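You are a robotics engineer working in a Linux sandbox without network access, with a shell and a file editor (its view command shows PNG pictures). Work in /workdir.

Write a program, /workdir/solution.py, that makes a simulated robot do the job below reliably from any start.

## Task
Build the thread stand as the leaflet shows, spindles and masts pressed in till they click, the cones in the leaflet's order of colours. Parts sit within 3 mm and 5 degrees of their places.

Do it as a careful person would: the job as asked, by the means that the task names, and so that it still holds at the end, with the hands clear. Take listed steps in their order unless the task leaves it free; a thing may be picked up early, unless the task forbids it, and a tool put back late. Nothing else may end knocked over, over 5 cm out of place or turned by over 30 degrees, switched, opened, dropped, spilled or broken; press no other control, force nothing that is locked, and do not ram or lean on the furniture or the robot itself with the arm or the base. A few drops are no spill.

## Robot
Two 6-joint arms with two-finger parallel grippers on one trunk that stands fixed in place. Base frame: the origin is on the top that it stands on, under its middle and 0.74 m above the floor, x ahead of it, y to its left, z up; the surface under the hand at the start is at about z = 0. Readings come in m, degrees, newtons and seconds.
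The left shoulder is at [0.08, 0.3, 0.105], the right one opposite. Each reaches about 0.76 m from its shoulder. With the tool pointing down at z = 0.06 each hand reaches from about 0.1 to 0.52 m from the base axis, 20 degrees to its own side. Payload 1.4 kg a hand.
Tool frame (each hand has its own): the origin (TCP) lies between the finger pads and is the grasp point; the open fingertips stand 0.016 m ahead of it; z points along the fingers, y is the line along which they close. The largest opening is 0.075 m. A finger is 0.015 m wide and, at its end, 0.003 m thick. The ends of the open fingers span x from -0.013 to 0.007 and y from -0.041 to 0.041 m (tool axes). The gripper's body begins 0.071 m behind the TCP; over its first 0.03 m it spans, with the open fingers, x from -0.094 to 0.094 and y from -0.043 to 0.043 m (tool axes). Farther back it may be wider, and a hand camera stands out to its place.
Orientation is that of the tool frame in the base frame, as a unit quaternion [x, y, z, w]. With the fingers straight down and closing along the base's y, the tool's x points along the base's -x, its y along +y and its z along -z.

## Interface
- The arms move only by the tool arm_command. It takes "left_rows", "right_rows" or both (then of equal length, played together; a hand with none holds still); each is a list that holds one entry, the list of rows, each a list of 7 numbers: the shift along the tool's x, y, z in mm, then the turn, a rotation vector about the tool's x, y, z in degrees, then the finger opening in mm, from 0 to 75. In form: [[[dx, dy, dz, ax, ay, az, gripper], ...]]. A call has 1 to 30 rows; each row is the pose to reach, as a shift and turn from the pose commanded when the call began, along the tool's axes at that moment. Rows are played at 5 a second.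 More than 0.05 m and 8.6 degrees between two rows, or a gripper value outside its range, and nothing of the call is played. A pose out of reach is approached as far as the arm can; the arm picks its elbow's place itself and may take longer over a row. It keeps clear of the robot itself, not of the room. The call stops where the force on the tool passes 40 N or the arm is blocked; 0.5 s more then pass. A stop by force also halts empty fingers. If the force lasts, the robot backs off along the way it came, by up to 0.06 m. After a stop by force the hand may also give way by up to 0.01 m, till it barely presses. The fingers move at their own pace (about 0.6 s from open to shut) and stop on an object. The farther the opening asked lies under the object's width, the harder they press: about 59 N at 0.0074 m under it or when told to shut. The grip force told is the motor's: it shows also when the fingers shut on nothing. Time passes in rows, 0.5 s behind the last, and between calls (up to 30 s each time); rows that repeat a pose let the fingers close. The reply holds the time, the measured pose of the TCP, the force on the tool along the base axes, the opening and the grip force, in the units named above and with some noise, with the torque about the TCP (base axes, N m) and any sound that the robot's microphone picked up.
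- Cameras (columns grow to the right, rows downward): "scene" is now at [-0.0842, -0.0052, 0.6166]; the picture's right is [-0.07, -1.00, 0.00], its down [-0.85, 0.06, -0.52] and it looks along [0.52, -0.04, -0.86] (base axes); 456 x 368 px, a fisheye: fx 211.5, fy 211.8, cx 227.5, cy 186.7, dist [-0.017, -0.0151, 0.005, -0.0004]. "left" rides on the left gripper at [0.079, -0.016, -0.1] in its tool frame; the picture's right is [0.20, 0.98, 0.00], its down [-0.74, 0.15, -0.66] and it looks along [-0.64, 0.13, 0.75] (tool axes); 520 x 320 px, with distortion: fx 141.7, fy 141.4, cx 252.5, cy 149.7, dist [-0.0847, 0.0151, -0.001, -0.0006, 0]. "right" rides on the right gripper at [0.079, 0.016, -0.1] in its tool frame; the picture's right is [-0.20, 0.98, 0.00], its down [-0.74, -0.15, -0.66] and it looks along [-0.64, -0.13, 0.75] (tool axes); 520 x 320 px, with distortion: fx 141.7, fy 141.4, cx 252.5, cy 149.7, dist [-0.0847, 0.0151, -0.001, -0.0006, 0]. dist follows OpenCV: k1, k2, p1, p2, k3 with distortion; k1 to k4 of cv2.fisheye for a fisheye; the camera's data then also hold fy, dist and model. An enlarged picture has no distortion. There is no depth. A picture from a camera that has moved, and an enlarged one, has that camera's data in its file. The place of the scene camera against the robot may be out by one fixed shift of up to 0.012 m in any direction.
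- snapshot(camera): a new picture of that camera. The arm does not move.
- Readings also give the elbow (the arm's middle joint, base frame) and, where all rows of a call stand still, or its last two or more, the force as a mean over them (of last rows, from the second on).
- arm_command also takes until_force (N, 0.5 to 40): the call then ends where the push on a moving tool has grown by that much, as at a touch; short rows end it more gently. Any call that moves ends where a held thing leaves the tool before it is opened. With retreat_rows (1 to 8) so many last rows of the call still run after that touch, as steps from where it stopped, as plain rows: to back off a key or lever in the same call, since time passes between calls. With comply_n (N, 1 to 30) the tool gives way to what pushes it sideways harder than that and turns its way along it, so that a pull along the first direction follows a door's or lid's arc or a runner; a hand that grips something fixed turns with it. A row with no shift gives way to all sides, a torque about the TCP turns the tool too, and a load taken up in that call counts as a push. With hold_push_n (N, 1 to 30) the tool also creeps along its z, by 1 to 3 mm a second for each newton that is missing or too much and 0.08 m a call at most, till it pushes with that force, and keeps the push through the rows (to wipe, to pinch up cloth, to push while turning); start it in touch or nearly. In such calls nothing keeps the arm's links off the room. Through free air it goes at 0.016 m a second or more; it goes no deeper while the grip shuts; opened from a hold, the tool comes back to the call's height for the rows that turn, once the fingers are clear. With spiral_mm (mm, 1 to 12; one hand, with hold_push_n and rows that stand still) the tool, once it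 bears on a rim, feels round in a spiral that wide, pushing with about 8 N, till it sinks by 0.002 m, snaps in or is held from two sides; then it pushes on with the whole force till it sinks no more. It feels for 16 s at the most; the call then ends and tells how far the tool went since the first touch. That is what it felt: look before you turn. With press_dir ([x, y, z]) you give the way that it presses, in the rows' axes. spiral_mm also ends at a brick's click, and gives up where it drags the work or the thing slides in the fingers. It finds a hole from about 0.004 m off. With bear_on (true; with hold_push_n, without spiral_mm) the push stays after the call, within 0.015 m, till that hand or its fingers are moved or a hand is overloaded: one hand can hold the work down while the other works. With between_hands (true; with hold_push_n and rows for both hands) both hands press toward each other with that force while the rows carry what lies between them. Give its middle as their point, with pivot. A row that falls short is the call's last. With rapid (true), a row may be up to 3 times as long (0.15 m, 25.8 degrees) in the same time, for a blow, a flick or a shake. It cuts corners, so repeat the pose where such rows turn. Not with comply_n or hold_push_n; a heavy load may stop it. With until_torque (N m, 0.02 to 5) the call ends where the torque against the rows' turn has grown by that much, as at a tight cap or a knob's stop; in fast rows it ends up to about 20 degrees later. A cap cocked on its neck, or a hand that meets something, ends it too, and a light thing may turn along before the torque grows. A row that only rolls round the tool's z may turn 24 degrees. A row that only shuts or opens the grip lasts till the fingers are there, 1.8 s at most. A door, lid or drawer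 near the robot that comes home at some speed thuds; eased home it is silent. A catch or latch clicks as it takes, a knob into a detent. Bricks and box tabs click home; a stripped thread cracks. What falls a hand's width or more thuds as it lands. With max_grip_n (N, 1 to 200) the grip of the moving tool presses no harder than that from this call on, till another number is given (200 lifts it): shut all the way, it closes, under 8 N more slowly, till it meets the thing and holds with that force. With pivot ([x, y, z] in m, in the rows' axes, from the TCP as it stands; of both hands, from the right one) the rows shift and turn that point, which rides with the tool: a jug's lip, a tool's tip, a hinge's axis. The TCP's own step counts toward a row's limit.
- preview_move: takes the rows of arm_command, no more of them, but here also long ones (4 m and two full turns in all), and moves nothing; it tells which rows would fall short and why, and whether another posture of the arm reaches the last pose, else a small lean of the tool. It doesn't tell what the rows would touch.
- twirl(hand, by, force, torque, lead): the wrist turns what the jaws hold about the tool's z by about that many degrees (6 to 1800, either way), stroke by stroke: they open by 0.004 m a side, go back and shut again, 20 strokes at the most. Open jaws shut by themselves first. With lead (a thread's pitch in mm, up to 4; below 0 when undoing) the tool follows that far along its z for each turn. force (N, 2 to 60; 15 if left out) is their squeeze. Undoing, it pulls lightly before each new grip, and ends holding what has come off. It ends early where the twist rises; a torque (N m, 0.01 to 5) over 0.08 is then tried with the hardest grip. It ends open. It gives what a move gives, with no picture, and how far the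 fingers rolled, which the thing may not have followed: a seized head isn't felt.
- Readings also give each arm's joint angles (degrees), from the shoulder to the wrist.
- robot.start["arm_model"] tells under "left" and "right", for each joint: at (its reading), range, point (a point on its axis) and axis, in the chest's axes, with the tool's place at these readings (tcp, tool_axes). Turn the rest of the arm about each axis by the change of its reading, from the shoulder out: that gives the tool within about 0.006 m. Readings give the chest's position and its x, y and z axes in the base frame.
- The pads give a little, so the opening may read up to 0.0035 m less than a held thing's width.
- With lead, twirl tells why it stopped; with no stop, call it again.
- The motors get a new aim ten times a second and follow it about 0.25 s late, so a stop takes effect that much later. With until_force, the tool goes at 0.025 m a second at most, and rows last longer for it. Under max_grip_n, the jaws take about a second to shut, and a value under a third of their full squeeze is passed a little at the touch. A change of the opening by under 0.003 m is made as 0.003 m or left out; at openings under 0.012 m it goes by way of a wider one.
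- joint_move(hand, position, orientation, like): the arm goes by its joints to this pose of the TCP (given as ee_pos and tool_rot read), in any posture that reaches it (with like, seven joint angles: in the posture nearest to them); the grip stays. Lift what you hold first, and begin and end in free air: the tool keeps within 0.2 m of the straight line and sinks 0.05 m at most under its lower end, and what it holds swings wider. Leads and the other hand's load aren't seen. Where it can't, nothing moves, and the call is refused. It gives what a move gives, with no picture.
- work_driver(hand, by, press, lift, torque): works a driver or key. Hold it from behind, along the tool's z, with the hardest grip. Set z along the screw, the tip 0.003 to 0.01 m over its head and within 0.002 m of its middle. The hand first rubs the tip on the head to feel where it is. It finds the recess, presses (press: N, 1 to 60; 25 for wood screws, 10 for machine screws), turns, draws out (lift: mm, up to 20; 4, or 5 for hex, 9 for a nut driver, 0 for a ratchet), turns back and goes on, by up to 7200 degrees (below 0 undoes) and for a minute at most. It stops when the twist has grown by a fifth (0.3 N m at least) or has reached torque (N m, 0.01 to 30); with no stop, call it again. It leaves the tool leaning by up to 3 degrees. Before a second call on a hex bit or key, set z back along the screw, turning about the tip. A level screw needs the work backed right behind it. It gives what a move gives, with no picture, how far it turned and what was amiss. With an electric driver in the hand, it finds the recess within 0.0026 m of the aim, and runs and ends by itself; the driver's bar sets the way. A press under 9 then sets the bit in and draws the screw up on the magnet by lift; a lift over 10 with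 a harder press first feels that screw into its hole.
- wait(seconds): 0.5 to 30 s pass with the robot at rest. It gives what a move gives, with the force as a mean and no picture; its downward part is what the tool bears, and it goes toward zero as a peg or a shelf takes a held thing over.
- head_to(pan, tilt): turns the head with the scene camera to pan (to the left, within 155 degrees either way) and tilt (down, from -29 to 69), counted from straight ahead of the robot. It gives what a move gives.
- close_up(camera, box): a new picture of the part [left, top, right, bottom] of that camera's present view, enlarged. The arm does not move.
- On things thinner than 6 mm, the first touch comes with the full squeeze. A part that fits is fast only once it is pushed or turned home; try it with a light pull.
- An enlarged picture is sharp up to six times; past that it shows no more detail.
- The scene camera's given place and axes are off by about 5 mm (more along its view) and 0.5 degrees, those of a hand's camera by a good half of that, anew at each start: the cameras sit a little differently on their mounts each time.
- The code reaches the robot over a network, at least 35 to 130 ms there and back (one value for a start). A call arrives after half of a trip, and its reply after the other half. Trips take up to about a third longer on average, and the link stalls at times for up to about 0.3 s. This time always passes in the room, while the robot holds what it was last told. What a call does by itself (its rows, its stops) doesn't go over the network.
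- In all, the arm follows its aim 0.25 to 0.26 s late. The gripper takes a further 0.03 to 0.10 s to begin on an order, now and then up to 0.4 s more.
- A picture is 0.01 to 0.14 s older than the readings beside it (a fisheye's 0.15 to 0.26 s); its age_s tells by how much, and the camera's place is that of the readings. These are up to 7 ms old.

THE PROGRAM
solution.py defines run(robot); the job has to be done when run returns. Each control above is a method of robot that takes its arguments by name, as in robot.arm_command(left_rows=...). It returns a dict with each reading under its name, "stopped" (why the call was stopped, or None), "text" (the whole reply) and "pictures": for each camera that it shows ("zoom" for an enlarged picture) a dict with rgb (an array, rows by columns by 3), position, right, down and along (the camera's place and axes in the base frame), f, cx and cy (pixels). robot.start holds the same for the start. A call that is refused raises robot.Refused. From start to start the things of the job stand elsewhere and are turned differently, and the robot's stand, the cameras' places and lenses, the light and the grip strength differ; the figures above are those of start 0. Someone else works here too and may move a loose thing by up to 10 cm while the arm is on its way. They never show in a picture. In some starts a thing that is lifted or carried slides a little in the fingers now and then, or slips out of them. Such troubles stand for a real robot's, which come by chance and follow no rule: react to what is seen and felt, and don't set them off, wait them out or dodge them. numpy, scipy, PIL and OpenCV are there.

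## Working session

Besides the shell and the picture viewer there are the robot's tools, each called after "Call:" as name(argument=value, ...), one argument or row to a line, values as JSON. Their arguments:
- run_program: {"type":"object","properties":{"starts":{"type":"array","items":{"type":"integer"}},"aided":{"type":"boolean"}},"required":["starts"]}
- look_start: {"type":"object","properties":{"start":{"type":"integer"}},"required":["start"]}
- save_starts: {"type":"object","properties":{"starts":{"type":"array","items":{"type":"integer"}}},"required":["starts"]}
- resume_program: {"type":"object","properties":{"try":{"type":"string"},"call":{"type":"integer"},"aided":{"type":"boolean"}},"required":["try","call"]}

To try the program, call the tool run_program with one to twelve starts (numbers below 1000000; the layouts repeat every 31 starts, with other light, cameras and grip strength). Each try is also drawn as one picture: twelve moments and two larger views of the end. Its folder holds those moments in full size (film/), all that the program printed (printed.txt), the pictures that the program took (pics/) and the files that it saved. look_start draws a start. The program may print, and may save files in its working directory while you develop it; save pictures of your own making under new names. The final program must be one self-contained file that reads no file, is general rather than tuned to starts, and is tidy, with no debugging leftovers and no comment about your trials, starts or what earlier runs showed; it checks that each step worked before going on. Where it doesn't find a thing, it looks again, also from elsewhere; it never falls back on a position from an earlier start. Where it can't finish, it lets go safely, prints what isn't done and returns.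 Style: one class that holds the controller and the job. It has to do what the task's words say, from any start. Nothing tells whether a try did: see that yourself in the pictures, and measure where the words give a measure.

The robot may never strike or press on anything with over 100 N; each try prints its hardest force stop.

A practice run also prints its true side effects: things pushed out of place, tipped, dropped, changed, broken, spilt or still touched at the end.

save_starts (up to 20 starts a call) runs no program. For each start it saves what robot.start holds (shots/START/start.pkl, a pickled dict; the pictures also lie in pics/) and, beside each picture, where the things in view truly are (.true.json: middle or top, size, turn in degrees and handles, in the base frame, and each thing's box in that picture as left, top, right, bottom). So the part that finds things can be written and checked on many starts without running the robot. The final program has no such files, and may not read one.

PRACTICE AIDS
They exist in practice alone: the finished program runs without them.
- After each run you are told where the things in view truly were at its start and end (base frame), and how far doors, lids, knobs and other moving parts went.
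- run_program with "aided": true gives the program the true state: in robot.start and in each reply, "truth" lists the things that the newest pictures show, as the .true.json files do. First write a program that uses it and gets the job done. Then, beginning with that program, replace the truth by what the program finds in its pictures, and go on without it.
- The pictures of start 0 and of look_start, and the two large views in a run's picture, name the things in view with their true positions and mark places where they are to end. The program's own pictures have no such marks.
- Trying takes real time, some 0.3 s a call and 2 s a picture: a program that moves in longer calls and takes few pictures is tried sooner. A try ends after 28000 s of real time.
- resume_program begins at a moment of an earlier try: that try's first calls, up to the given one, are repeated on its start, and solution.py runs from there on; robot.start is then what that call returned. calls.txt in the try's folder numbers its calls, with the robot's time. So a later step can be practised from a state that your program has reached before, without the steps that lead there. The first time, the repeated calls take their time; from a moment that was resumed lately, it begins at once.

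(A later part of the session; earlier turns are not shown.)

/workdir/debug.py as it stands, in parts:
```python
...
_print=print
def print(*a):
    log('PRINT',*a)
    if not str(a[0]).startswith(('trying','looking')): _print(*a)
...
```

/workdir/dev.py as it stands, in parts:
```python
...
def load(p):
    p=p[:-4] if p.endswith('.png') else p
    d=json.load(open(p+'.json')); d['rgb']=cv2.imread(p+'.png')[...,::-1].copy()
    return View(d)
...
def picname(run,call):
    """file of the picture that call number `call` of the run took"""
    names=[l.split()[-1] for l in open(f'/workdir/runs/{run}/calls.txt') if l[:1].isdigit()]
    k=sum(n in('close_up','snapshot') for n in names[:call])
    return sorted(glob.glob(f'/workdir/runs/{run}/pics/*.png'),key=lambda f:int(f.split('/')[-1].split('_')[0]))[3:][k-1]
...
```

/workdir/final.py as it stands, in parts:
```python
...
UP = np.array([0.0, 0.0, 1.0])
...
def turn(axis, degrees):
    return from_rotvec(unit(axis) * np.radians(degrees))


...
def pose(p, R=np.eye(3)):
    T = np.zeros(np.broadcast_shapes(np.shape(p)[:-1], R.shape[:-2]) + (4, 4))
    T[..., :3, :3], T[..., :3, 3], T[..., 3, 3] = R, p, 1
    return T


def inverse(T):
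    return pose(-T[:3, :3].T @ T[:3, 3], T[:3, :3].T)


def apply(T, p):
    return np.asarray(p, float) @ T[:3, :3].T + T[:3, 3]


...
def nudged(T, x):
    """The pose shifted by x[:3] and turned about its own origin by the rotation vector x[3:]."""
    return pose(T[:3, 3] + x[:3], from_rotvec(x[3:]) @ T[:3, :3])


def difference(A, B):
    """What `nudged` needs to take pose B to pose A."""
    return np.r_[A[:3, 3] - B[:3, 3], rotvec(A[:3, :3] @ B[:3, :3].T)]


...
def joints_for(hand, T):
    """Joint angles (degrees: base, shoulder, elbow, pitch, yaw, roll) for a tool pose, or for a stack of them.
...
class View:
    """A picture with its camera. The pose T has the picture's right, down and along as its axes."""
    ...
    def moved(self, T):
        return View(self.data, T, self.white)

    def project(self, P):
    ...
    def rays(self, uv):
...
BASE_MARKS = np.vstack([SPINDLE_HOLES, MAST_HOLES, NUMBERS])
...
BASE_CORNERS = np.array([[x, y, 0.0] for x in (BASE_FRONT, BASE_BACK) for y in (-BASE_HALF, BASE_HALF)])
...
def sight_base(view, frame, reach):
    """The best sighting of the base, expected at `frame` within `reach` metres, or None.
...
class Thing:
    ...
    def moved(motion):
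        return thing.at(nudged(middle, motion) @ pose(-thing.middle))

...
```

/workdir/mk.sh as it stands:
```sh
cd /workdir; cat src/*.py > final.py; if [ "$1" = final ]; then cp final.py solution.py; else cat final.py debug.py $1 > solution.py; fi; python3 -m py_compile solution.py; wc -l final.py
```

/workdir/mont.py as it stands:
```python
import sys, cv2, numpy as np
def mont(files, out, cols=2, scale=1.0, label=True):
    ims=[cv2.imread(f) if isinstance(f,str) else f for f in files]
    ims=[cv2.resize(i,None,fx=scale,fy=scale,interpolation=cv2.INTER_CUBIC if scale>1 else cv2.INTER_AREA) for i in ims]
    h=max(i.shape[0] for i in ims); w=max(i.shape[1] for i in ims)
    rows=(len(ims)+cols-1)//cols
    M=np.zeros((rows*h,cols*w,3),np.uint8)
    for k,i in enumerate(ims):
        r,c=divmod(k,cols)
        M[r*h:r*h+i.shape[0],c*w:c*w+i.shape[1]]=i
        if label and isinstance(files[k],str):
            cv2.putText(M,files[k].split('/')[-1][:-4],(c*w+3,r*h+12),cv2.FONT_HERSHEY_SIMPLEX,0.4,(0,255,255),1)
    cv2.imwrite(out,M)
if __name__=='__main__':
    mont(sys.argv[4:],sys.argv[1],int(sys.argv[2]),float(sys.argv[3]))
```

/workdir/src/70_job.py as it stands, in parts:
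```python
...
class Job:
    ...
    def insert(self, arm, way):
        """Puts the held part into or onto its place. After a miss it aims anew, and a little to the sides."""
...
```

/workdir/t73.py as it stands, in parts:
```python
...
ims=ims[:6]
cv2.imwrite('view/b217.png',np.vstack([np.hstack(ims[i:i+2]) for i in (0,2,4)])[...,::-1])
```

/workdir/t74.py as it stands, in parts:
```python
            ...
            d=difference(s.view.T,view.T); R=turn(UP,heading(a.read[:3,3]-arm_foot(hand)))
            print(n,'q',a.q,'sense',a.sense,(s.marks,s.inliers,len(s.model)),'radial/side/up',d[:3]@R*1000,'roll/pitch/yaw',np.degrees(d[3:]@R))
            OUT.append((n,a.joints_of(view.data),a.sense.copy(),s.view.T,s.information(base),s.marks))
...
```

```bash
cd /workdir && sed -i "s|print(n,'q',a.q,'sense',a.sense,|print(n,'q',a.q,'moved',a.joints_of(view.data)-a.q,'age',view.data.get('age_s'),|" t74.py && python3 t74.py 027_start217 left; sed -n 50,62p runs/027_start217/calls.txt; cat src/10_kin.py | sed -n 60,174p
```

```text
47 q [-54.8  16.2  62.1  79.3  10.8 -24.9] moved [-0.1 -0.   0.1  0.   0.  -0.2] age 0.101 (12, 100, 100) radial/side/up [ -7.3 -24.1  -4.3] roll/pitch/yaw [-0.8 -5.3  0.1]
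49 q [-46.4  26.5  46.   68.   -0.7   2.6] moved [-0.1 -0.   0.2 -0.   0.  -0.1] age 0.099 (4, 44, 44) radial/side/up [-0.3  0.9 -0.4] roll/pitch/yaw [ 0.4  0.1 -0. ]
51 q [-55.5  36.5  42.5  59.4  16.9 -20.2] moved [-0.  -0.1  0.2 -0.1  0.  -0. ] age 0.101 (3, 32, 32) radial/side/up [-0.5  2.3 -5.2] roll/pitch/yaw [ 0.5  0.7 -0. ]
53 q [-37.1  42.3  24.6  85.4  -9.3  21.3] moved [-0.1 -0.4  1.  -0.4  0.1 -0.1] age 0.101 (7, 57, 58) radial/side/up [-1.5  2.1  2.4] roll/pitch/yaw [ 0.2 -2.1  0.1]
55 q [-18.    3.   77.3  80.7 -12.6  65.2] moved [-0.   0.   0.   0.1 -0.  -0. ] age 0.093 (7, 48, 49) radial/side/up [-11.2   3.1 -17.8] roll/pitch/yaw [0.1 4.4 0.1]
373 q [-23.2  29.2  46.3  78.  -18.1  44.1] moved [-0.  -0.   0.2 -0.1  0.  -0.1] age 0.113 (5, 66, 67) radial/side/up [ 2.4  7.6 -6.4] roll/pitch/yaw [-0.6  2.2  0.1]
622 q [-51.7  22.3  54.1  86.4  10.6 -21.5] moved [-0.1 -0.2  0.3 -0.   0.  -0.1] age 0.115 (7, 77, 80) radial/side/up [-0.3  0.2 -1.3] roll/pitch/yaw [-0.2  0.1  0.2]
630 q [-18.2   3.4  75.9  79.4 -12.8  64.4] moved [-0.   0.1 -0.1  0.   0.  -0. ] age 0.102 (6, 51, 52) radial/side/up [ -9.    2.9 -13.4] roll/pitch/yaw [0.2 3.3 0. ]
635 q [-51.7 -19.1 111.3  62.   -2.7   7.7] moved [-0.1 -0.1  0.1  0.1  0.  -0.1] age 0.121 (5, 48, 50) radial/side/up [-3.9 -3.3  4. ] roll/pitch/yaw [-0.4 -0.9 -0.2]
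850 q [-52.1  23.6  51.   87.4  11.3 -21.5] moved [-0.1 -0.1  0.2 -0.   0.  -0.2] age 0.113 (5, 66, 66) radial/side/up [ 0.2 -1.2 -0.8] roll/pitch/yaw [-0.2  0.2 -0. ]
858 q [-17.8   3.7  73.7  79.6 -12.8  64.7] moved [-0.1 -0.   0.2  0.   0.  -0. ] age 0.107 (6, 55, 57) radial/side/up [-6.2  2.5 -3.5] roll/pitch/yaw [ 0.1  0.7 -0. ]
906 q [-11.8 -14.  112.9  53.5  -2.9   6.4] moved [-0.1 -0.1  0.2  0.   0.1 -0.1] age 0.114 (4, 22, 22) radial/side/up [-3.6  7.1  4. ] roll/pitch/yaw [-0.1 -1.4 -0.3]
960 q [ -9.1 -13.  113.   54.7  -8.9  18. ] moved [-0.2 -0.2  0.2 -0.   0.1 -0.1] age 0.111 (5, 49, 50) radial/side/up [-3.2  7.1  3.8] roll/pitch/yaw [-0.  -1.4 -0.3]
969 q [-44.1  38.   36.8  82.3 -11.8  23.8] moved [-0.1 -0.1  0.3 -0.1  0.1 -0.2] age 0.102 (4, 40, 42) radial/side/up [-0.4  1.6 -3.7] roll/pitch/yaw [-0.1  0.6  0.2]
975 q [-44.3  45.6  25.2  87.3 -16.   32.7] moved [-0.  -0.2  0.6 -0.3 -0.  -0.1] age 0.094 (3, 34, 34) radial/side/up [-1.1  2.4 -0.6] roll/pitch/yaw [-0.2 -1.2  0.3]
986 q [-44.7  39.1  38.2  78.7 -15.5  33.1] moved [ 0.  -0.   0.2 -0.1 -0.  -0.1] age 0.098 (3, 34, 34) radial/side/up [-2.1  1.9 -4.6] roll/pitch/yaw [-0.1  0.4  0.3]
1085 q [-62.1   4.   73.4  83.5  -7.7  16.2] moved [-0.1  0.   0.1 -0.  -0.  -0.1] age 0.121 (5, 53, 53) radial/side/up [ 2.1 -6.   1.8] roll/pitch/yaw [-0.2 -0.2  0.5]
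50 66.2 s arm_command
51 66.3 s close_up
52 69.0 s arm_command
53 69.1 s close_up
54 71.8 s arm_command
55 71.9 s close_up
56 78.6 s arm_command
57 80.4 s arm_command
58 80.5 s close_up
59 80.6 s close_up
60 85.9 s arm_command
61 86.0 s close_up
62 86.1 s close_up
    """The smallest rotation that takes direction a to direction b."""
    return turn(cross(a, b), angle_between(a, b))


def heading(v):
    return np.degrees(np.arctan2(v[..., 1], v[..., 0]))


def wrap(degrees, period=360.0):
    return (degrees + period / 2) % period - period / 2


def pose(p, R=np.eye(3)):
    T = np.zeros(np.broadcast_shapes(np.shape(p)[:-1], R.shape[:-2]) + (4, 4))
    T[..., :3, :3], T[..., :3, 3], T[..., 3, 3] = R, p, 1
    return T


def inverse(T):
    return pose(-T[:3, :3].T @ T[:3, 3], T[:3, :3].T)


def apply(T, p):
    return np.asarray(p, float) @ T[:3, :3].T + T[:3, 3]


def shifted(T, d):
    return pose(T[..., :3, 3] + d, T[..., :3, :3])


def nudged(T, x):
    """The pose shifted by x[:3] and turned about its own origin by the rotation vector x[3:]."""
    return pose(T[:3, 3] + x[:3], from_rotvec(x[3:]) @ T[:3, :3])


def difference(A, B):
    """What `nudged` needs to take pose B to pose A."""
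    return np.r_[A[:3, 3] - B[:3, 3], rotvec(A[:3, :3] @ B[:3, :3].T)]


def blend(A, B, t):
    R = A[:3, :3] @ from_rotvec(t * rotvec(A[:3, :3].T @ B[:3, :3]))
    return pose((1 - t) * A[:3, 3] + t * B[:3, 3], R)


def gap(A, B):
    """Distance (m) and angle (degrees) between two poses."""
    return (np.linalg.norm(A[:3, 3] - B[:3, 3]),
            np.degrees(np.linalg.norm(rotvec(A[:3, :3].T @ B[:3, :3]))))


def level_gap(A, B):
    return np.linalg.norm((A - B)[:2, 3])


def tool_axes(yaw, tilt):
    """Fingers lean `tilt` degrees from straight down toward the heading `yaw`; they close level."""
    return turn(UP, yaw) @ turn([0, 1, 0], -tilt) @ np.diag([-1.0, 1.0, -1.0])


# ---------------------------------------------------------------- arm geometry

UPPER_ARM, FOREARM, FOREARM_BEND = 0.264, float(np.hypot(0.245, 0.06)), float(np.arctan2(0.06, 0.245))
WRIST_LINK, WRIST_TO_TCP = 0.074, np.array([0.044, 0.0, 0.1663])
JOINT_LOW = np.array([-148.0, -88.0, 2.0, -88.0, -88.0, -118.0])
JOINT_HIGH = np.array([148.0, 118.0, 175.0, 88.0, 88.0, 118.0])


def arm_foot(hand):
    return np.array([0.06, 0.3 * SIDE[hand], 0.105])


def joints_for(hand, T):
    """Joint angles (degrees: base, shoulder, elbow, pitch, yaw, roll) for a tool pose, or for a stack of them.
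    The elbow is stretched out where the pose is too far."""
    R = T[..., :3, :3]
    x, y, z = np.moveaxis(T[..., :3, 3] - R @ WRIST_TO_TCP - arm_foot(hand), -1, 0)
    base = np.arctan2(y, x)
    L = about(2, -base) @ R
    yaw = np.arcsin(np.clip(L[..., 1, 2], -1, 1))
    pitch = np.arctan2(L[..., 0, 2], L[..., 2, 2]) % (2 * np.pi)
    c, s = np.cos(pitch), np.sin(pitch)
    roll = np.arctan2(s * L[..., 2, 1] - c * L[..., 0, 1], c * L[..., 0, 0] - s * L[..., 2, 0])
    r, z = np.hypot(x, y) - 0.02 - WRIST_LINK * s, z - WRIST_LINK * c
    bend = np.arccos(np.clip((r * r + z * z - UPPER_ARM ** 2 - FOREARM ** 2) / (2 * UPPER_ARM * FOREARM), -1, 1))
    shoulder = np.arctan2(r, z) - np.arctan2(FOREARM * np.sin(bend), UPPER_ARM + FOREARM * np.cos(bend))
    elbow = bend + FOREARM_BEND
    return np.degrees(np.stack([base, shoulder, elbow, pitch - shoulder - elbow, yaw, roll], -1))


def arm_chain(hand, q):
    """Tool pose, and a point on and the direction of each joint's axis; for one posture or a stack of them."""
    q = np.radians(np.moveaxis(q, -1, 0))
    R = about(2, q[0])
    p = arm_foot(hand) + R @ [0.02, 0, 0]
    points, axes = [arm_foot(hand) + 0 * p], [R[..., 2]]
    for angle, link in ((q[1], [0, 0, UPPER_ARM]), (q[2], [-0.06, 0, 0.245]), (q[3], [0, 0, WRIST_LINK])):
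        points.append(p)
        axes.append(R[..., 1])
        R = R @ about(1, angle)
        p = p + R @ link
    axes.append(-R[..., 0])
    R = R @ about(0, -q[4])
    axes.append(R[..., 2])
    R = R @ about(2, q[5])
    return pose(p + R @ WRIST_TO_TCP, R), np.stack(points + [p, p], -2), np.stack(axes, -2)


def tool_pose(hand, q):
    return arm_chain(hand, q)[0]


def joint_margin(q):
    """Degrees that the nearest joint has left; below 0 when out of reach."""
    return np.minimum(np.minimum(q - JOINT_LOW, JOINT_HIGH - q).min(-1), (q[..., 2] - 35) / 2)
```

```bash
cd /workdir && cat > t75.py <<'E'
from dev import *
np.set_printoptions(precision=2,suppress=True,linewidth=200)
run='027_start217'
mount,base,OUT=pickle.load(open(f'view/sight_{run}_left.pkl','rb'))
ims=[]
for n,q,sense,T,info,marks in OUT:
    p=load(picname(run,n)); C=np.linalg.inv(info); sd=np.sqrt(np.diag(C))*[1000,1000,1000,57.3,57.3,57.3]
    R=turn(UP,q[0]); d=difference(T,p.T)
    print(n,'q',q.round(1),'sd',sd,'vs read',d[:3]@R*1000,np.degrees(d[3:]@R),'f %.0f c %s'%(p.f[0],p.c))
    if n in (53,55,630,858,373,975):
        v=View(p.data,T); im=v.rgb.copy()
        for u in v.project(apply(base,np.vstack([BASE_MARKS,BASE_CORNERS]))): cv2.circle(im,tuple(int(round(x)) for x in u),5,(0,255,0),1)
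        for c in ([332.3,134.3,102],[475.1,67,56],[479,-28.3,56],[490.3,-100.6,56],[461.4,-210.8,56]):
            u=v.project(np.array(c)/1000); cv2.circle(im,tuple(int(round(x)) for x in u),4,(255,0,255),1)
        cv2.putText(im,str(n),(5,20),0,0.7,(255,255,0),2)
        c=np.zeros((330,520,3),np.uint8); c[:im.shape[0],:im.shape[1]]=im[:330,:520]; ims.append(c)
cv2.imwrite('view/b217.png',np.vstack([np.hstack(ims[i:i+2]) for i in (0,2,4)])[...,::-1])
E
python3 t75.py
```

```text
47 q [-55.   16.2  62.2  79.3  10.9 -25. ] sd [0.36 0.45 0.48 0.06 0.09 0.05] vs read [ -6.34 -22.81  -3.64] [-0.66 -5.51  0.11] f 302 c [296.3 370.1]
49 q [-46.4  26.5  46.1  67.9  -0.6   2.5] sd [0.9  0.66 0.94 0.13 0.19 0.09] vs read [ -9.81 -20.66   0.05] [-0.61 -5.23 -0.32] f 329 c [265.9 467.9]
51 q [-55.5  36.5  42.7  59.3  16.9 -20.3] sd [0.59 0.83 1.27 0.2  0.22 0.15] vs read [ -5.9  -22.28   0.35] [-0.46 -5.21 -0.3 ] f 291 c [197.1 470. ]
53 q [-37.2  41.9  25.6  85.   -9.3  21.2] sd [0.71 0.26 0.4  0.06 0.16 0.03] vs read [-13.05 -15.54   2.03] [-0.74 -7.55 -0.01] f 373 c [332.  450.6]
55 q [-18.    3.   77.3  80.8 -12.6  65.2] sd [1.07 0.39 0.7  0.06 0.25 0.03] vs read [-22.82  -3.89 -21.86] [-0.75 -0.26  0.2 ] f 553 c [423.8 283.4]
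373 q [-23.3  29.1  46.5  77.9 -18.   44. ] sd [1.92 0.23 0.69 0.05 0.46 0.02] vs read [-9.67 -2.68 -6.95] [-1.49 -2.62  0.28] f 342 c [504.3 408.1]
622 q [-51.8  22.1  54.4  86.3  10.6 -21.6] sd [0.45 0.46 0.55 0.07 0.11 0.05] vs read [ -7.16 -20.79  -5.79] [-0.78 -5.6   0.36] f 301 c [297.4 368.1]
630 q [-18.3   3.5  75.7  79.5 -12.8  64.4] sd [1.33 0.32 0.87 0.08 0.29 0.03] vs read [-21.13  -4.21 -17.63] [-0.77 -1.16  0.12] f 531 c [423.9 280.9]
635 q [-51.8 -19.2 111.4  62.1  -2.7   7.6] sd [0.57 0.34 0.72 0.06 0.08 0.08] vs read [ -8.59 -20.77  -4.37] [-1.01 -5.39 -0.02] f 590 c [196. 187.]
850 q [-52.2  23.5  51.2  87.4  11.3 -21.7] sd [0.56 0.55 0.67 0.09 0.14 0.05] vs read [ -6.96 -22.19  -4.91] [-0.81 -5.52  0.11] f 296 c [291.8 367.4]
858 q [-17.9   3.7  73.9  79.7 -12.7  64.7] sd [1.39 0.3  0.8  0.08 0.29 0.03] vs read [-17.98  -4.33  -6.53] [-0.88 -4.09  0.06] f 530 c [427.6 284.9]
906 q [-11.9 -14.2 113.1  53.5  -2.7   6.3] sd [0.49 0.33 0.74 0.06 0.11 0.07] vs read [-12.09   0.75  -2.92] [-1.23 -6.    0.1 ] f 404 c [677.2 336.2]
960 q [ -9.2 -13.2 113.2  54.7  -8.8  17.9] sd [0.27 0.38 0.8  0.05 0.13 0.04] vs read [-11.81   2.56  -3.46] [-1.23 -5.82  0.17] f 442 c [662.8 301.2]
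969 q [-44.2  37.9  37.2  82.2 -11.7  23.7] sd [1.59 0.26 0.91 0.11 0.41 0.04] vs read [-10.59 -16.08  -5.06] [-0.84 -4.71  0.37] f 336 c [199.2 398.9]
975 q [-44.3  45.4  25.8  87.  -16.   32.6] sd [2.71 0.41 0.97 0.14 0.68 0.06] vs read [-11.39 -15.47  -0.5 ] [-0.91 -6.45  0.42] f 335 c [201.2 396.3]
986 q [-44.7  39.1  38.4  78.6 -15.5  33. ] sd [2.53 0.41 0.95 0.14 0.67 0.05] vs read [-11.62 -16.2   -4.63] [-0.73 -4.76  0.38] f 334 c [198.6 396.2]
1085 q [-62.2   4.   73.5  83.5  -7.7  16.1] sd [0.57 0.55 1.   0.09 0.14 0.07] vs read [ -3.95 -27.2   -6.22] [-0.73 -4.99  0.67] f 355 c [ 43.5 337.6]
```

View /workdir/view/b217.png

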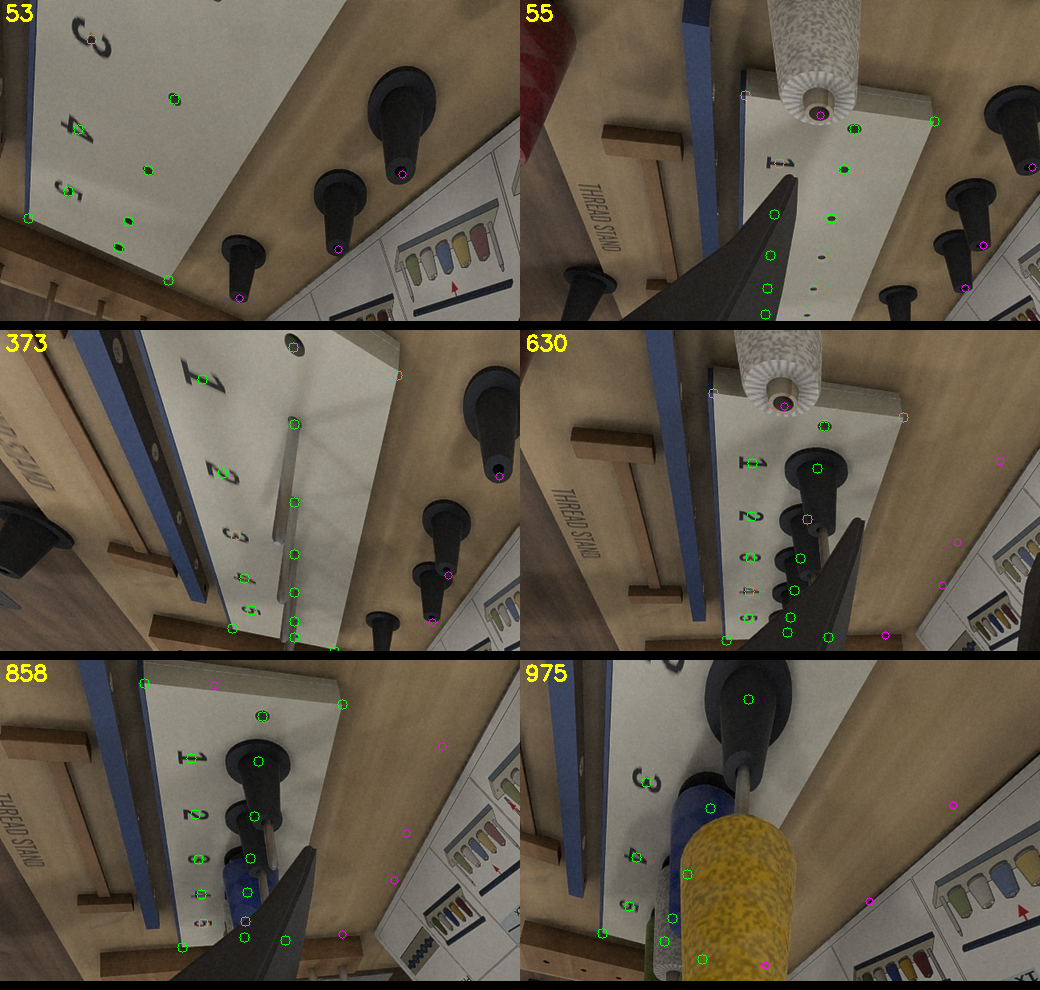

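```bash
cd /workdir && cat > t76.py <<'E'
from dev import *
np.set_printoptions(precision=1,suppress=True,linewidth=200)
D=pickle.load(open('runs/027_start217/dyn.pkl','rb'))
for n,hand,c,q,sense,held,names,step,F in D:
    if hand=='left' and (44<=n<=57 or 319<=n<=326 or 369<=n<=377 or 619<=n<=634 or 848<=n<=860):
        print(n,'cmd',c,'q',q,'q-cmd',q-c,'F',F,names,step)
E
python3 t76.py; cat src/60_plan.py | sed -n 1,234p | grep -n "def route" -A48; grep -n "def bearing" -B12 -A16 src/*.py
```

```text
46 cmd [-54.9  16.7  62.6  78.8  10.6 -25.2] q [-54.8  16.2  62.1  79.3  10.8 -24.9] q-cmd [ 0.1 -0.5 -0.5  0.4  0.2  0.3] F [0.7 0.8 0.9] ['travel'] True
48 cmd [-46.1  27.2  45.4  67.5  -1.4   2.9] q [-46.4  26.5  46.   68.   -0.7   2.6] q-cmd [-0.3 -0.7  0.5  0.5  0.7 -0.3] F [-1.6  0.4 -1.1] ['travel'] True
50 cmd [-55.8  36.9  42.5  58.7  17.5 -20.4] q [-55.5  36.5  42.5  59.4  16.9 -20.2] q-cmd [ 0.3 -0.4  0.   0.6 -0.6  0.2] F [-1.   1.9 -0.7] ['travel'] True
52 cmd [-37.   43.1  23.   86.5  -9.8  21.7] q [-37.1  42.3  24.6  85.4  -9.3  21.3] q-cmd [-0.2 -0.7  1.5 -1.1  0.5 -0.4] F [ 2.4 -2.3  1.2] ['travel'] True
54 cmd [-17.9   2.7  75.5  81.6 -13.   65.5] q [-18.    3.   77.3  80.7 -12.6  65.2] q-cmd [-0.1  0.3  1.8 -0.8  0.4 -0.3] F [-1.4 -0.2 -4. ] ['travel'] True
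57 cmd [94.2 15.9 51.  87.3  4.7 -2.3] q [93.9 15.2 51.4 87.1  4.4 -1.9] q-cmd [-0.3 -0.7  0.5 -0.2 -0.3  0.4] F [ 0.7 -2.7 -2.8] ['travel'] True
321 cmd [-27.6  35.9  61.9  66.9  -4.4  23. ] q [-27.3  35.5  62.6  67.1  -4.5  22.8] q-cmd [ 0.3 -0.4  0.7  0.1 -0.1 -0.2] F [-6.1  3.6 -3.3] ['travel'] True
326 cmd [93.2 16.1 51.9 87.2  3.6 -2.5] q [93.2 15.5 51.4 86.6  2.9 -2.5] q-cmd [-0.  -0.6 -0.5 -0.6 -0.6 -0. ] F [-0.2 -0.5  1.7] ['travel'] True
372 cmd [-23.5  30.1  44.2  78.5 -17.7  44.6] q [-23.2  29.2  46.3  78.  -18.1  44.1] q-cmd [ 0.3 -1.   2.1 -0.5 -0.4 -0.5] F [-4.8  2.8 -4.7] ['travel'] True
377 cmd [93.2 15.  51.4 87.4  2.2 -3.5] q [93.5 14.7 50.8 87.1  1.8 -3.8] q-cmd [ 0.3 -0.3 -0.6 -0.3 -0.5 -0.3] F [0.  3.5 3. ] ['travel'] True
621 cmd [-51.8  23.3  53.5  87.1  10.7 -21.6] q [-51.7  22.3  54.1  86.4  10.6 -21.5] q-cmd [ 0.1 -1.1  0.6 -0.8 -0.2  0.2] F [ 0.5 -0.2  0.3] ['travel'] True
623 cmd [-46.6  27.7  43.9  68.1  -1.4   2.7] q [-46.9  27.1  44.6  68.2  -0.8   2. ] q-cmd [-0.4 -0.6  0.7  0.1  0.6 -0.7] F [-1.4  1.5 -0.1] ['travel'] True
625 cmd [-56.1  36.7  42.2  58.8  17.6 -20.7] q [-55.7  36.4  41.8  59.7  16.9 -20.3] q-cmd [ 0.4 -0.3 -0.4  0.9 -0.8  0.4] F [-1.4  2.9 -1.5] ['travel'] True
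627 cmd [-37.2  43.4  23.6  86.6  -9.5  21.5] q [-37.5  45.2  22.6  87.6  -9.1  21. ] q-cmd [-0.3  1.8 -1.   1.   0.4 -0.5] F [ 4.8 -3.1  1.6] ['travel'] True
629 cmd [-17.9   2.7  74.3  80.1 -13.3  65.1] q [-18.2   3.4  75.9  79.4 -12.8  64.4] q-cmd [-0.4  0.7  1.6 -0.7  0.5 -0.6] F [-1.3  0.1 -3.9] ['travel'] True
632 cmd [92.3 15.9 47.6 87.3  3.  -4. ] q [92.2 14.7 49.4 86.6  2.3 -3.4] q-cmd [-0.1 -1.2  1.9 -0.8 -0.7  0.6] F [ 1.3 -2.4 -2.8] ['travel'] True
634 cmd [-51.6 -19.5 111.7  61.6  -2.3   8.3] q [-51.7 -19.1 111.3  62.   -2.7   7.7] q-cmd [-0.1  0.3 -0.4  0.4 -0.4 -0.6] F [ 0.8 -1.2  1.7] ['travel'] True
849 cmd [-51.9  23.8  52.2  87.3  11.1 -21.6] q [-52.1  23.6  51.   87.4  11.3 -21.5] q-cmd [-0.2 -0.2 -1.2  0.1  0.2  0.1] F [-0.3 -0.9  1.1] ['travel'] True
851 cmd [-46.4  27.3  44.5  67.4  -1.5   2.7] q [-46.7  26.7  44.9  68.1  -0.7   2.1] q-cmd [-0.3 -0.6  0.5  0.7  0.8 -0.6] F [-2.3  1.  -1.9] ['travel'] True
853 cmd [-55.9  37.3  41.8  59.   17.5 -20.9] q [-55.7  36.7  41.9  59.6  16.9 -20.6] q-cmd [ 0.3 -0.6  0.1  0.7 -0.6  0.4] F [ 1.5 -1.   1.2] ['travel'] True
855 cmd [-37.   41.9  26.1  85.3  -9.7  21.9] q [-37.2  41.7  27.1  84.5  -9.2  21.5] q-cmd [-0.2 -0.2  1.  -0.8  0.5 -0.4] F [ 3.2 -2.8  3.2] ['travel'] True
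857 cmd [-17.6   3.4  72.7  80.1 -13.3  65.3] q [-17.8   3.7  73.7  79.6 -12.8  64.7] q-cmd [-0.2  0.3  1.  -0.4  0.5 -0.6] F [-1.6 -0.8 -3.7] ['travel'] True
860 cmd [97.6 11.3 55.3 86.2  4.6 -3.8] q [97.3 10.1 56.3 85.7  4.3 -3.4] q-cmd [-0.3 -1.2  1.1 -0.4 -0.3  0.4] F [ 1.9 -2.3 -1.6] ['travel'] True
209:def route(hand, start, goal, points, obstacles):
210-    """Postures from one tool pose to another that keep clear of the obstacles, or as clear as can be."""
211-    a, b = (joints_for(hand, T) for T in (start, goal))
212-    heights = (0, 0.03, 0.07, 0.12, 0.18)
213-    vias = [[raised(hand, T, h) for T, h in ((start, i), (goal, j)) if h]
214-            for i, j in sorted(product(heights, heights), key=sum)]
215-
216-    def detours():
217-        """Ways by a further posture, the lowest first: what slips from high up is hard to find again."""
218-        random, found = np.random.default_rng(0), []
219-        for ends in 5 * vias:
220-            middle = (a + b) / 2 + random.normal(size=6) * [25, 12, 12, 12, 18, 25]
221-            found.append(ends[:1] + [raised(hand, tool_pose(hand, middle), random.uniform(0, 0.12))] + ends[1:])
222-        yield from sorted(found, key=lambda via: tool_pose(hand, np.array(via))[:, 2, 3].max())
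223-
224-    best = (np.inf, None)
225-    for via in chain(vias, detours()):
226-        path = through(hand, [a, *via, b])
227-        room, gone = room_along(hand, path, points, obstacles), np.arange(len(path))
228-        wanted = np.minimum(0.028, np.minimum(room[0] + 0.004 * gone, room[-1] + 0.004 * gone[::-1]))
229-        lack = (wanted - room).max()
230-        if lack < best[0]:
231-            best = (lack, path)
232-        if lack < 0.003:
233-            break
234-    return best[1]
src/60_plan.py-96-                found.append(Grip(T, width, awkward + 0.5 * rank + 60 * (depth - depths[0]) + (lean < 0)))
src/60_plan.py-97-    body = np.vstack([s.surface(0.01) for hand in SIDE for s in hand_solids(hand, 0)[6:]])
src/60_plan.py-98-    return sorted((g for g in found if part.distance(apply(g.T, body)).min() > 0.008), key=lambda g: g.cost)
src/60_plan.py-99-
src/60_plan.py-100-
src/60_plan.py-101-def pushing(hand, q, point, force):
src/60_plan.py-102-    """The joint command under which the soft arm, standing at q, pushes `point` of its tool down."""
src/60_plan.py-103-    T, points, axes = arm_chain(hand, q)
src/60_plan.py-104-    lever = (T[..., :3, :3] @ point + T[..., :3, 3])[..., None, :] - points
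src/60_plan.py-105-    return q - np.degrees((axes[..., 0] * lever[..., 1] - axes[..., 1] * lever[..., 0]) * force / STIFFNESS)
src/60_plan.py-106-
src/60_plan.py-107-
src/60_plan.py:108:def bearing(arm, q):
src/60_plan.py-109-    """The joint command under which the arm stays at q with what it holds."""
src/60_plan.py-110-    return pushing(arm.hand, q, arm.held.centre, -WEIGHT[arm.held.kind]) if arm.held else q
src/60_plan.py-111-
src/60_plan.py-112-
src/60_plan.py-113-def posture_costs(arm, T, push=None):
src/60_plan.py-114-    """How awkward the arm is at each of these tool poses; `push` is a point of the tool that has to press."""
src/60_plan.py-115-    q = joints_for(arm.hand, T) - np.degrees(arm.x[:6])
src/60_plan.py-116-    margin = joint_margin(q)
src/60_plan.py-117-    if push is not None:
src/60_plan.py-118-        margin = np.minimum(margin, joint_margin(pushing(arm.hand, q, push, 25)))
src/60_plan.py-119-    costs = np.maximum(0, (9 - margin) / 4) ** 2 + (q[..., 4] / 50) ** 2 + (q[..., 5] / 70) ** 2
src/60_plan.py-120-    return np.where(margin < 2.5, NEVER, costs)
src/60_plan.py-121-
src/60_plan.py-122-
src/60_plan.py-123-# A pose T of the tool at its work, with the straight way `free` by which the open hand comes or leaves, the
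src/60_plan.py-124-# straight way `carry` by which it brings or lifts the part, and the slot that it serves.
```

```bash
cd /workdir && cat > x_ring.py <<'E'

def run(robot):
    np.set_printoptions(precision=1,suppress=True,linewidth=200)
    base=pose([0.3641,-0.1006,0.03],turn(UP,-0.235))
    pics=[]
    for k in range(8):
        pics.append(robot.close_up(camera='left',box=[130,90,330,215]))
    for k in range(3):
        robot.wait(seconds=0.5)
        pics.append(robot.close_up(camera='left',box=[130,90,330,215]))
    for r in pics:
        p=r['pictures']['zoom']; v=View(p)
        g=v.moved(nudged(v.T,np.r_[-0.02,0.003,-0.01,np.radians([-1.7,-2.8,0])]))
        S=[s for s in (sight_base(g,base,x) for x in (0.05,0.03)) if s]
        s=max(S,key=lambda s:(s.marks,s.inliers)) if S else None
        R=turn(UP,-18); d=s and difference(s.view.T,v.T)
        _print(r.get('clock'),p.get('age_s'),joints_for('left',v.T@inverse(MOUNT)),s and (s.marks,s.inliers,d[:3]@R*1000,np.degrees(d[3:]@R)))
E
python3 - <<'E'
import pickle,numpy as np
m,_,_=pickle.load(open('/workdir/view/sight_027_start217_left.pkl','rb'))
open('/workdir/x_ring.py','a').write('MOUNT=np.array(%r)\n'%m.tolist())
import json
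for n in ('055','057','059','061','063'):
    pass
E
python3 - <<'E'
import sys; sys.path.insert(0,'/workdir')
from dev import *
p=load(picname('027_start217',55)); w=load('/workdir/runs/027_start217/pics/000_left.png')
w=View(w.data,p.T); print(w.project(p.eye+p.rays(np.array([[0,0],[p.w,p.h]]))))
E
sh mk.sh x_ring.py
```

```text
[[150.1894  81.3565]
 [277.084  159.2846]]
2486 final.py
```

```bash
cd /workdir && sed -i 's/\[130,90,330,215\]/[150,70,300,175]/g' x_ring.py && sh mk.sh x_ring.py
```

```text
2486 final.py
```

Call:
resume_program(
  try="027_start217",
  call=54,
)

```text
start 217: the program ran to its end; ended at 76 s after 14 calls; force stops 0; side effects: none; picture: runs/028_start217/film.png
truly, at the start (base frame, m): stand base middle [0.362, -0.108, 0.018], turned -90.0 degrees; cone holder middle [0.479, 0.061, 0.031], turned 14.0 degrees; machine cone middle [0.205, 0.073, 0.054], turned 69.0 degrees; cone holder middle [0.483, -0.034, 0.031], turned 0.0 degrees; machine cone middle [0.354, 0.225, 0.054], turned 32.0 degrees; cone holder middle [0.177, -0.208, 0.028], turned -135.0 degrees; machine cone middle [0.208, 0.205, 0.054], turned 154.0 degrees; cone holder middle [0.496, -0.106, 0.031], turned 115.0 degrees; machine cone middle [0.338, 0.127, 0.054], turned 150.0 degrees; cone holder middle [0.468, -0.217, 0.031], turned -156.0 degrees; machine cone middle [0.461, 0.208, 0.054], turned 71.0 degrees; guide bar middle [0.285, -0.067, 0.017], turned -90.0 degrees; spindle middle [0.248, -0.358, 0.071], turned 0.0 degrees; spindle middle [0.29, -0.358, 0.071], turned 0.0 degrees; spindle middle [0.332, -0.358, 0.071], turned 0.0 degrees; mast middle [0.463, -0.356, 0.104], turned 1.0 degrees
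truly, at the end (base frame, m): stand base middle [0.362, -0.108, 0.018], turned -90.0 degrees; cone holder middle [0.479, 0.061, 0.031], turned 14.0 degrees; machine cone middle [0.205, 0.073, 0.054], turned 69.0 degrees; cone holder middle [0.483, -0.034, 0.031], turned 0.0 degrees; machine cone middle [0.354, 0.225, 0.054], turned 32.0 degrees; cone holder middle [0.177, -0.208, 0.028], turned -135.0 degrees; machine cone middle [0.208, 0.205, 0.054], turned 154.0 degrees; cone holder middle [0.496, -0.106, 0.031], turned 115.0 degrees; machine cone middle [0.338, 0.127, 0.054], turned 150.0 degrees; cone holder middle [0.468, -0.217, 0.031], turned -156.0 degrees; machine cone middle [0.461, 0.208, 0.054], turned 71.0 degrees; guide bar middle [0.285, -0.067, 0.017], turned -90.0 degrees; spindle middle [0.374, -0.358, 0.071], turned 0.0 degrees; spindle middle [0.416, -0.358, 0.071], turned 0.0 degrees; mast middle [0.463, -0.356, 0.104], turned 1.0 degrees; mast middle [0.5, -0.357, 0.104], turned 0.0 degrees
None 0.093 [-18.    3.   77.5  80.8 -12.6  65.2] (8, 62, array([-22.5,  -3.9, -21.5]), array([-0.8, -0.3,  0.2]))
None 0.097 [-18.    3.   77.4  80.7 -12.6  65.2] (8, 63, array([-22.3,  -4.2, -20.7]), array([-0.7, -0.4,  0.2]))
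None 0.101 [-18.    3.   77.4  80.7 -12.6  65.2] (8, 64, array([-21.8,  -4.2, -19.2]), array([-0.7, -0.8,  0.2]))
None 0.104 [-18.    3.   77.3  80.7 -12.6  65.2] (8, 65, array([-21.1,  -4.1, -17.4]), array([-0.8, -1.2,  0.2]))
None 0.098 [-18.    3.   77.3  80.8 -12.6  65.2] (8, 65, array([-20.3,  -4.1, -15.8]), array([-0.8, -1.6,  0.2]))
None 0.111 [-18.    3.   77.3  80.7 -12.6  65.2] (8, 65, array([-19.5,  -4. , -14.2]), array([-0.8, -1.9,  0.2]))
None 0.105 [-18.    3.   77.3  80.7 -12.6  65.2] (8, 66, array([-19. ,  -3.9, -12.6]), array([-0.8, -2.3,  0.2]))
None 0.119 [-18.    3.   77.4  80.7 -12.6  65.2] (8, 66, array([-18.5,  -4.1, -11.1]), array([-0.8, -2.7,  0.2]))
None 0.121 [-18.    3.   76.8  80.7 -12.6  65.2] (6, 64, array([-15.6,  -4.7,   0.1]), array([-0.9, -5.6,  0.1]))
None 0.119 [-18.    3.   76.8  80.7 -12.6  65.2] (6, 64, array([-15.7,  -4.6,  -0. ]), array([-0.9, -5.6,  0.1]))
None 0.098 [-18.    3.   76.8  80.7 -12.6  65.2] (6, 64, array([-15.6,  -4.6,   0.1]), array([-0.9, -5.6,  0.2]))
```

```bash
cd /workdir && cat > t77.py <<'E'
from dev import *
np.set_printoptions(precision=1,suppress=True,linewidth=200)
for f in sorted(glob.glob('runs/02[67]_*/dyn.pkl')):
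    D=pickle.load(open(f,'rb')); out=[]
    for H in ('right','left'):
        E=np.array([q-c for n,hand,c,q,sense,held,names,step,F in D if hand==H and names[:1]==['travel'] and step and not held])
        G=np.array([q-c for n,hand,c,q,sense,held,names,step,F in D if hand==H and names[:1]==['glide'] and step and not held]).reshape(-1,6)
        out.append('%s n%3d p50 %s p95 %s >1.3: %d | glide p95 %s'%(H[0],len(E),np.percentile(abs(E[:,1:4]),50,axis=0),np.percentile(abs(E[:,1:4]),95,axis=0),(abs(E[:,1:3])>1.3).any(1).sum(),np.percentile(abs(G[:,1:3]),95,axis=0) if len(G) else ''))
    print(f.split('/')[1][4:],' || '.join(out))
E
python3 t77.py; grep -n "def through" -A16 src/60_plan.py; grep -n "FRICTION =\|STIFFNESS =\|JERK" src/*.py | head; sed -n 160,208p src/60_plan.py
```

```text
start190 r n 38 p50 [0.6 0.4 0.4] p95 [1.  1.3 1.1] >1.3: 2 | glide p95 [1.1 1.5] || l n 22 p50 [0.6 0.6 0.6] p95 [1.2 1.2 1.2] >1.3: 1 | glide p95 [1.4 1.4]
start196 r n 38 p50 [0.6 0.5 0.3] p95 [1.  1.1 0.7] >1.3: 1 | glide p95 [1.1 1.2] || l n 22 p50 [0.6 0.5 0.4] p95 [0.8 1.2 1. ] >1.3: 0 | glide p95 [1.  0.8]
start217 r n 37 p50 [0.6 0.5 0.3] p95 [1.  1.4 1. ] >1.3: 3 | glide p95 [1.  1.1] || l n 18 p50 [0.6 0.4 0.5] p95 [0.8 1.  0.9] >1.3: 0 | glide p95 [1.3 1.1]
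start218 r n 38 p50 [0.6 0.6 0.4] p95 [0.9 1.  0.7] >1.3: 0 | glide p95 [0.9 1. ] || l n 21 p50 [0.5 0.4 0.4] p95 [0.8 0.9 0.7] >1.3: 0 | glide p95 [1.1 1. ]
start219 r n 34 p50 [0.5 0.6 0.4] p95 [1.1 1.2 1. ] >1.3: 2 | glide p95 [0.9 1.1] || l n 18 p50 [0.6 0.4 0.3] p95 [1.3 1.3 1.1] >1.3: 2 | glide p95 [1.2 0.9]
start220 r n 34 p50 [0.7 0.7 0.5] p95 [1.2 1.7 0.9] >1.3: 6 | glide p95 [1.1 1.4] || l n 22 p50 [0.4 0.4 0.5] p95 [0.8 1.1 0.9] >1.3: 1 | glide p95 [1.1 1. ]
start221 r n 40 p50 [0.5 0.4 0.3] p95 [1.4 1.2 0.9] >1.3: 4 | glide p95 [1.1 1.5] || l n 20 p50 [0.4 0.6 0.3] p95 [1.  1.5 0.8] >1.3: 2 | glide p95 [1.1 1.2]
start228 r n 18 p50 [0.6 0.6 0.3] p95 [1.3 1.5 0.9] >1.3: 3 | glide p95 [1.  0.9] || l n 34 p50 [0.5 0.5 0.3] p95 [0.9 1.1 0.9] >1.3: 0 | glide p95 [1.1 1.3]
start231 r n 36 p50 [0.5 0.5 0.4] p95 [1.  1.5 1. ] >1.3: 4 | glide p95 [1.1 1. ] || l n 21 p50 [0.5 0.5 0.4] p95 [1.2 1.3 0.8] >1.3: 1 | glide p95 [1.  0.8]
start233 r n 68 p50 [0.4 0.4 0.4] p95 [1.1 1.2 0.7] >1.3: 2 | glide p95 [1.3 1.3] || l n 33 p50 [0.5 0.7 0.4] p95 [0.9 0.9 0.8] >1.3: 0 | glide p95 [1.  1.7]
start235 r n 40 p50 [0.5 0.5 0.3] p95 [1.2 1.4 1. ] >1.3: 5 | glide p95 [1.1 1.1] || l n 20 p50 [0.6 0.5 0.6] p95 [0.7 0.8 0.7] >1.3: 0 | glide p95 [0.7 1. ]
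start236 r n 44 p50 [0.6 0.4 0.2] p95 [1.3 1.4 0.8] >1.3: 6 | glide p95 [1.2 1. ] || l n 14 p50 [0.4 0.6 0.4] p95 [1.1 1.3 0.9] >1.3: 0 | glide p95 [0.9 1.5]
start217 r n 92 p50 [0.5 0.4 0.3] p95 [1.1 1.5 0.8] >1.3: 6 | glide p95 [1.1 1.4] || l n 55 p50 [0.6 0.5 0.5] p95 [1.2 1.8 1. ] >1.3: 7 | glide p95 [1.2 0.9]
start223 r n 38 p50 [0.5 0.5 0.3] p95 [1.2 1.3 0.9] >1.3: 3 | glide p95 [1.1 1.1] || l n 20 p50 [0.6 0.4 0.5] p95 [1.1 1.4 1. ] >1.3: 3 | glide p95 [1. 1.]
start225 r n 41 p50 [0.5 0.4 0.2] p95 [1.1 1.4 0.9] >1.3: 3 | glide p95 [1.1 1.2] || l n 21 p50 [0.6 0.4 0.3] p95 [1.  1.1 1.1] >1.3: 1 | glide p95 [0.8 0.8]
start226 r n 44 p50 [0.5 0.5 0.4] p95 [0.9 1.2 0.9] >1.3: 3 | glide p95 [1.1 1.2] || l n 19 p50 [0.7 0.4 0.4] p95 [1.  0.8 0.8] >1.3: 0 | glide p95 [1.1 0.9]
start227 r n 36 p50 [0.5 0.5 0.3] p95 [1.1 1.3 0.6] >1.3: 2 | glide p95 [1.  0.9] || l n 18 p50 [0.6 0.5 0.5] p95 [0.9 1.  0.9] >1.3: 0 | glide p95 [0.8 0.8]
start229 r n 41 p50 [0.5 0.5 0.3] p95 [1.1 1.2 0.7] >1.3: 1 | glide p95 [1.2 1.7] || l n 24 p50 [0.8 0.5 0.5] p95 [1.2 0.9 0.9] >1.3: 2 | glide p95 [1.2 0.8]
start230 r n 34 p50 [0.4 0.5 0.3] p95 [1.2 1.2 0.9] >1.3: 3 | glide p95 [1.1 1.3] || l n 18 p50 [0.5 0.4 0.5] p95 [1.1 1.3 1. ] >1.3: 1 | glide p95 [0.9 0.9]
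start232 r n 36 p50 [0.6 0.6 0.4] p95 [1.2 1.4 0.9] >1.3: 6 | glide p95 [1.1 1.2] || l n 19 p50 [0.5 0.5 0.5] p95 [0.7 1.  0.8] >1.3: 0 | glide p95 [0.9 0.8]
start233 r n 41 p50 [0.5 0.4 0.3] p95 [1.3 1.3 0.9] >1.3: 5 | glide p95 [1.1 1.1] || l n 18 p50 [0.6 0.6 0.4] p95 [0.9 1.2 0.8] >1.3: 1 | glide p95 [0.9 0.8]
start248 r n 36 p50 [0.5 0.7 0.4] p95 [1.2 1.4 1.1] >1.3: 4 | glide p95 [1.1 1.2] || l n 16 p50 [0.6 0.5 0.6] p95 [1.4 1.5 1. ] >1.3: 2 | glide p95 [1.2 1.2]
start249 r n 38 p50 [0.5 0.4 0.3] p95 [1.  1.2 0.7] >1.3: 1 | glide p95 [1.  1.3] || l n 23 p50 [0.7 0.5 0.3] p95 [0.9 1.1 0.7] >1.3: 0 | glide p95 [1. 1.]
199:def through(hand, postures):
200-    """Postures in short steps from the first through the others."""
201-    path = [postures[0]]
202-    for a, b in zip(postures, postures[1:]):
203-        distance, angle = gap(tool_pose(hand, a), tool_pose(hand, b))
204-        count = int(max(distance / 0.025, angle / 6, abs(b - a).max() / 5)) + 1
205-        path += list(np.linspace(a, b, count + 1)[1:])
206-    return np.array(path)
207-
208-
209-def route(hand, start, goal, points, obstacles):
210-    """Postures from one tool pose to another that keep clear of the obstacles, or as clear as can be."""
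211-    a, b = (joints_for(hand, T) for T in (start, goal))
212-    heights = (0, 0.03, 0.07, 0.12, 0.18)
213-    vias = [[raised(hand, T, h) for T, h in ((start, i), (goal, j)) if h]
214-            for i, j in sorted(product(heights, heights), key=sum)]
215-
src/60_plan.py:7:FRICTION = np.array([0.2, 0.5, 0.5, 0.35, 0.4, 0.4])
src/60_plan.py:8:JERK = np.array([0.12, 0.25, 0.35, 0.12, 0.08, 0.08])
src/60_plan.py:11:STIFFNESS = np.array([80.0, 80.0, 80.0, 10.0, 10.0, 10.0])
src/70_job.py:149:                options.append((((J @ step - wanted) ** 2).sum() + ((J * JERK)[:, use] ** 2).sum(), step))
    for S in arm.shunned:
        near, aligned = np.linalg.norm(T[:, :3, 3] - S[:3, 3], axis=1) < 0.025, (T * S)[:, :3, :3].sum((1, 2)) > 2.93
        costs += 3 * (near & aligned)
    if eye is not None and part.kind != 'bar':
        screens = [t for t in obstacles if press and t.kind == 'cone']
        costs += sight_costs(arm, shifted(T, 0.7 * carry), foot, eye, screens)

    body = [t for t in obstacles if t.kind == 'robot' and t.distance(part.centre) < 0.15]

    @lru_cache(maxsize=None)
    def room(k, opening, way=None):
        """The arm's own guard keeps the hand off the robot's body as if the fingers were wide open."""
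        steps = [0 * carry] if way is None else [*np.outer((0.15, 0.3, 0.5, 0.75, 1), frees[way, k]),
                                                 *np.outer((0.3, 0.65, 1), carry)]
        joints = joints_for(arm.hand, shifted(T[k], np.array(steps)))
        return min(room_along(arm.hand, joints, hand_points(arm.hand, millimetres), things).min()
                   for millimetres, things in ((round(opening * 1000), obstacles), (75, body)) if things)

    best = None
    for way, k in zip(*np.unravel_index(np.argsort(costs, axis=None), costs.shape)):
        for extra, spare in ((0, 0.024), (0.4, 0.015), (1.5, 0.009)):
            cost, opening = costs[way, k] + extra, min(grip.width + spare, 0.075)
            if cost >= bound or room(k, opening) < -0.015:
                break
            if cost + crowding_cost(room(k, opening)) < bound:
                cost += crowding_cost(min(room(k, opening), room(k, opening, way)))
                if cost < bound:
                    best, bound = Way(cost, T[k], frees[way, k], carry, opening, None), cost
    return best


def raised(hand, T, height):
    """Joints for the tool this much higher, leaning outward as far as it must to reach."""
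    outward = unit(cross(T[:3, 3] - arm_foot(hand), UP))
    leans = Rot.from_rotvec(np.outer(np.radians(np.arange(0, 61, 5)), outward)).as_matrix()
    q = joints_for(hand, pose(T[:3, 3] + height * UP, leans @ T[:3, :3]))
    return np.clip(q[np.argmax(np.minimum(joint_margin(q), 6))], JOINT_LOW + 2, JOINT_HIGH - 2)


def through(hand, postures):
    """Postures in short steps from the first through the others."""
    path = [postures[0]]
    for a, b in zip(postures, postures[1:]):
        distance, angle = gap(tool_pose(hand, a), tool_pose(hand, b))
        count = int(max(distance / 0.025, angle / 6, abs(b - a).max() / 5)) + 1
        path += list(np.linspace(a, b, count + 1)[1:])
```

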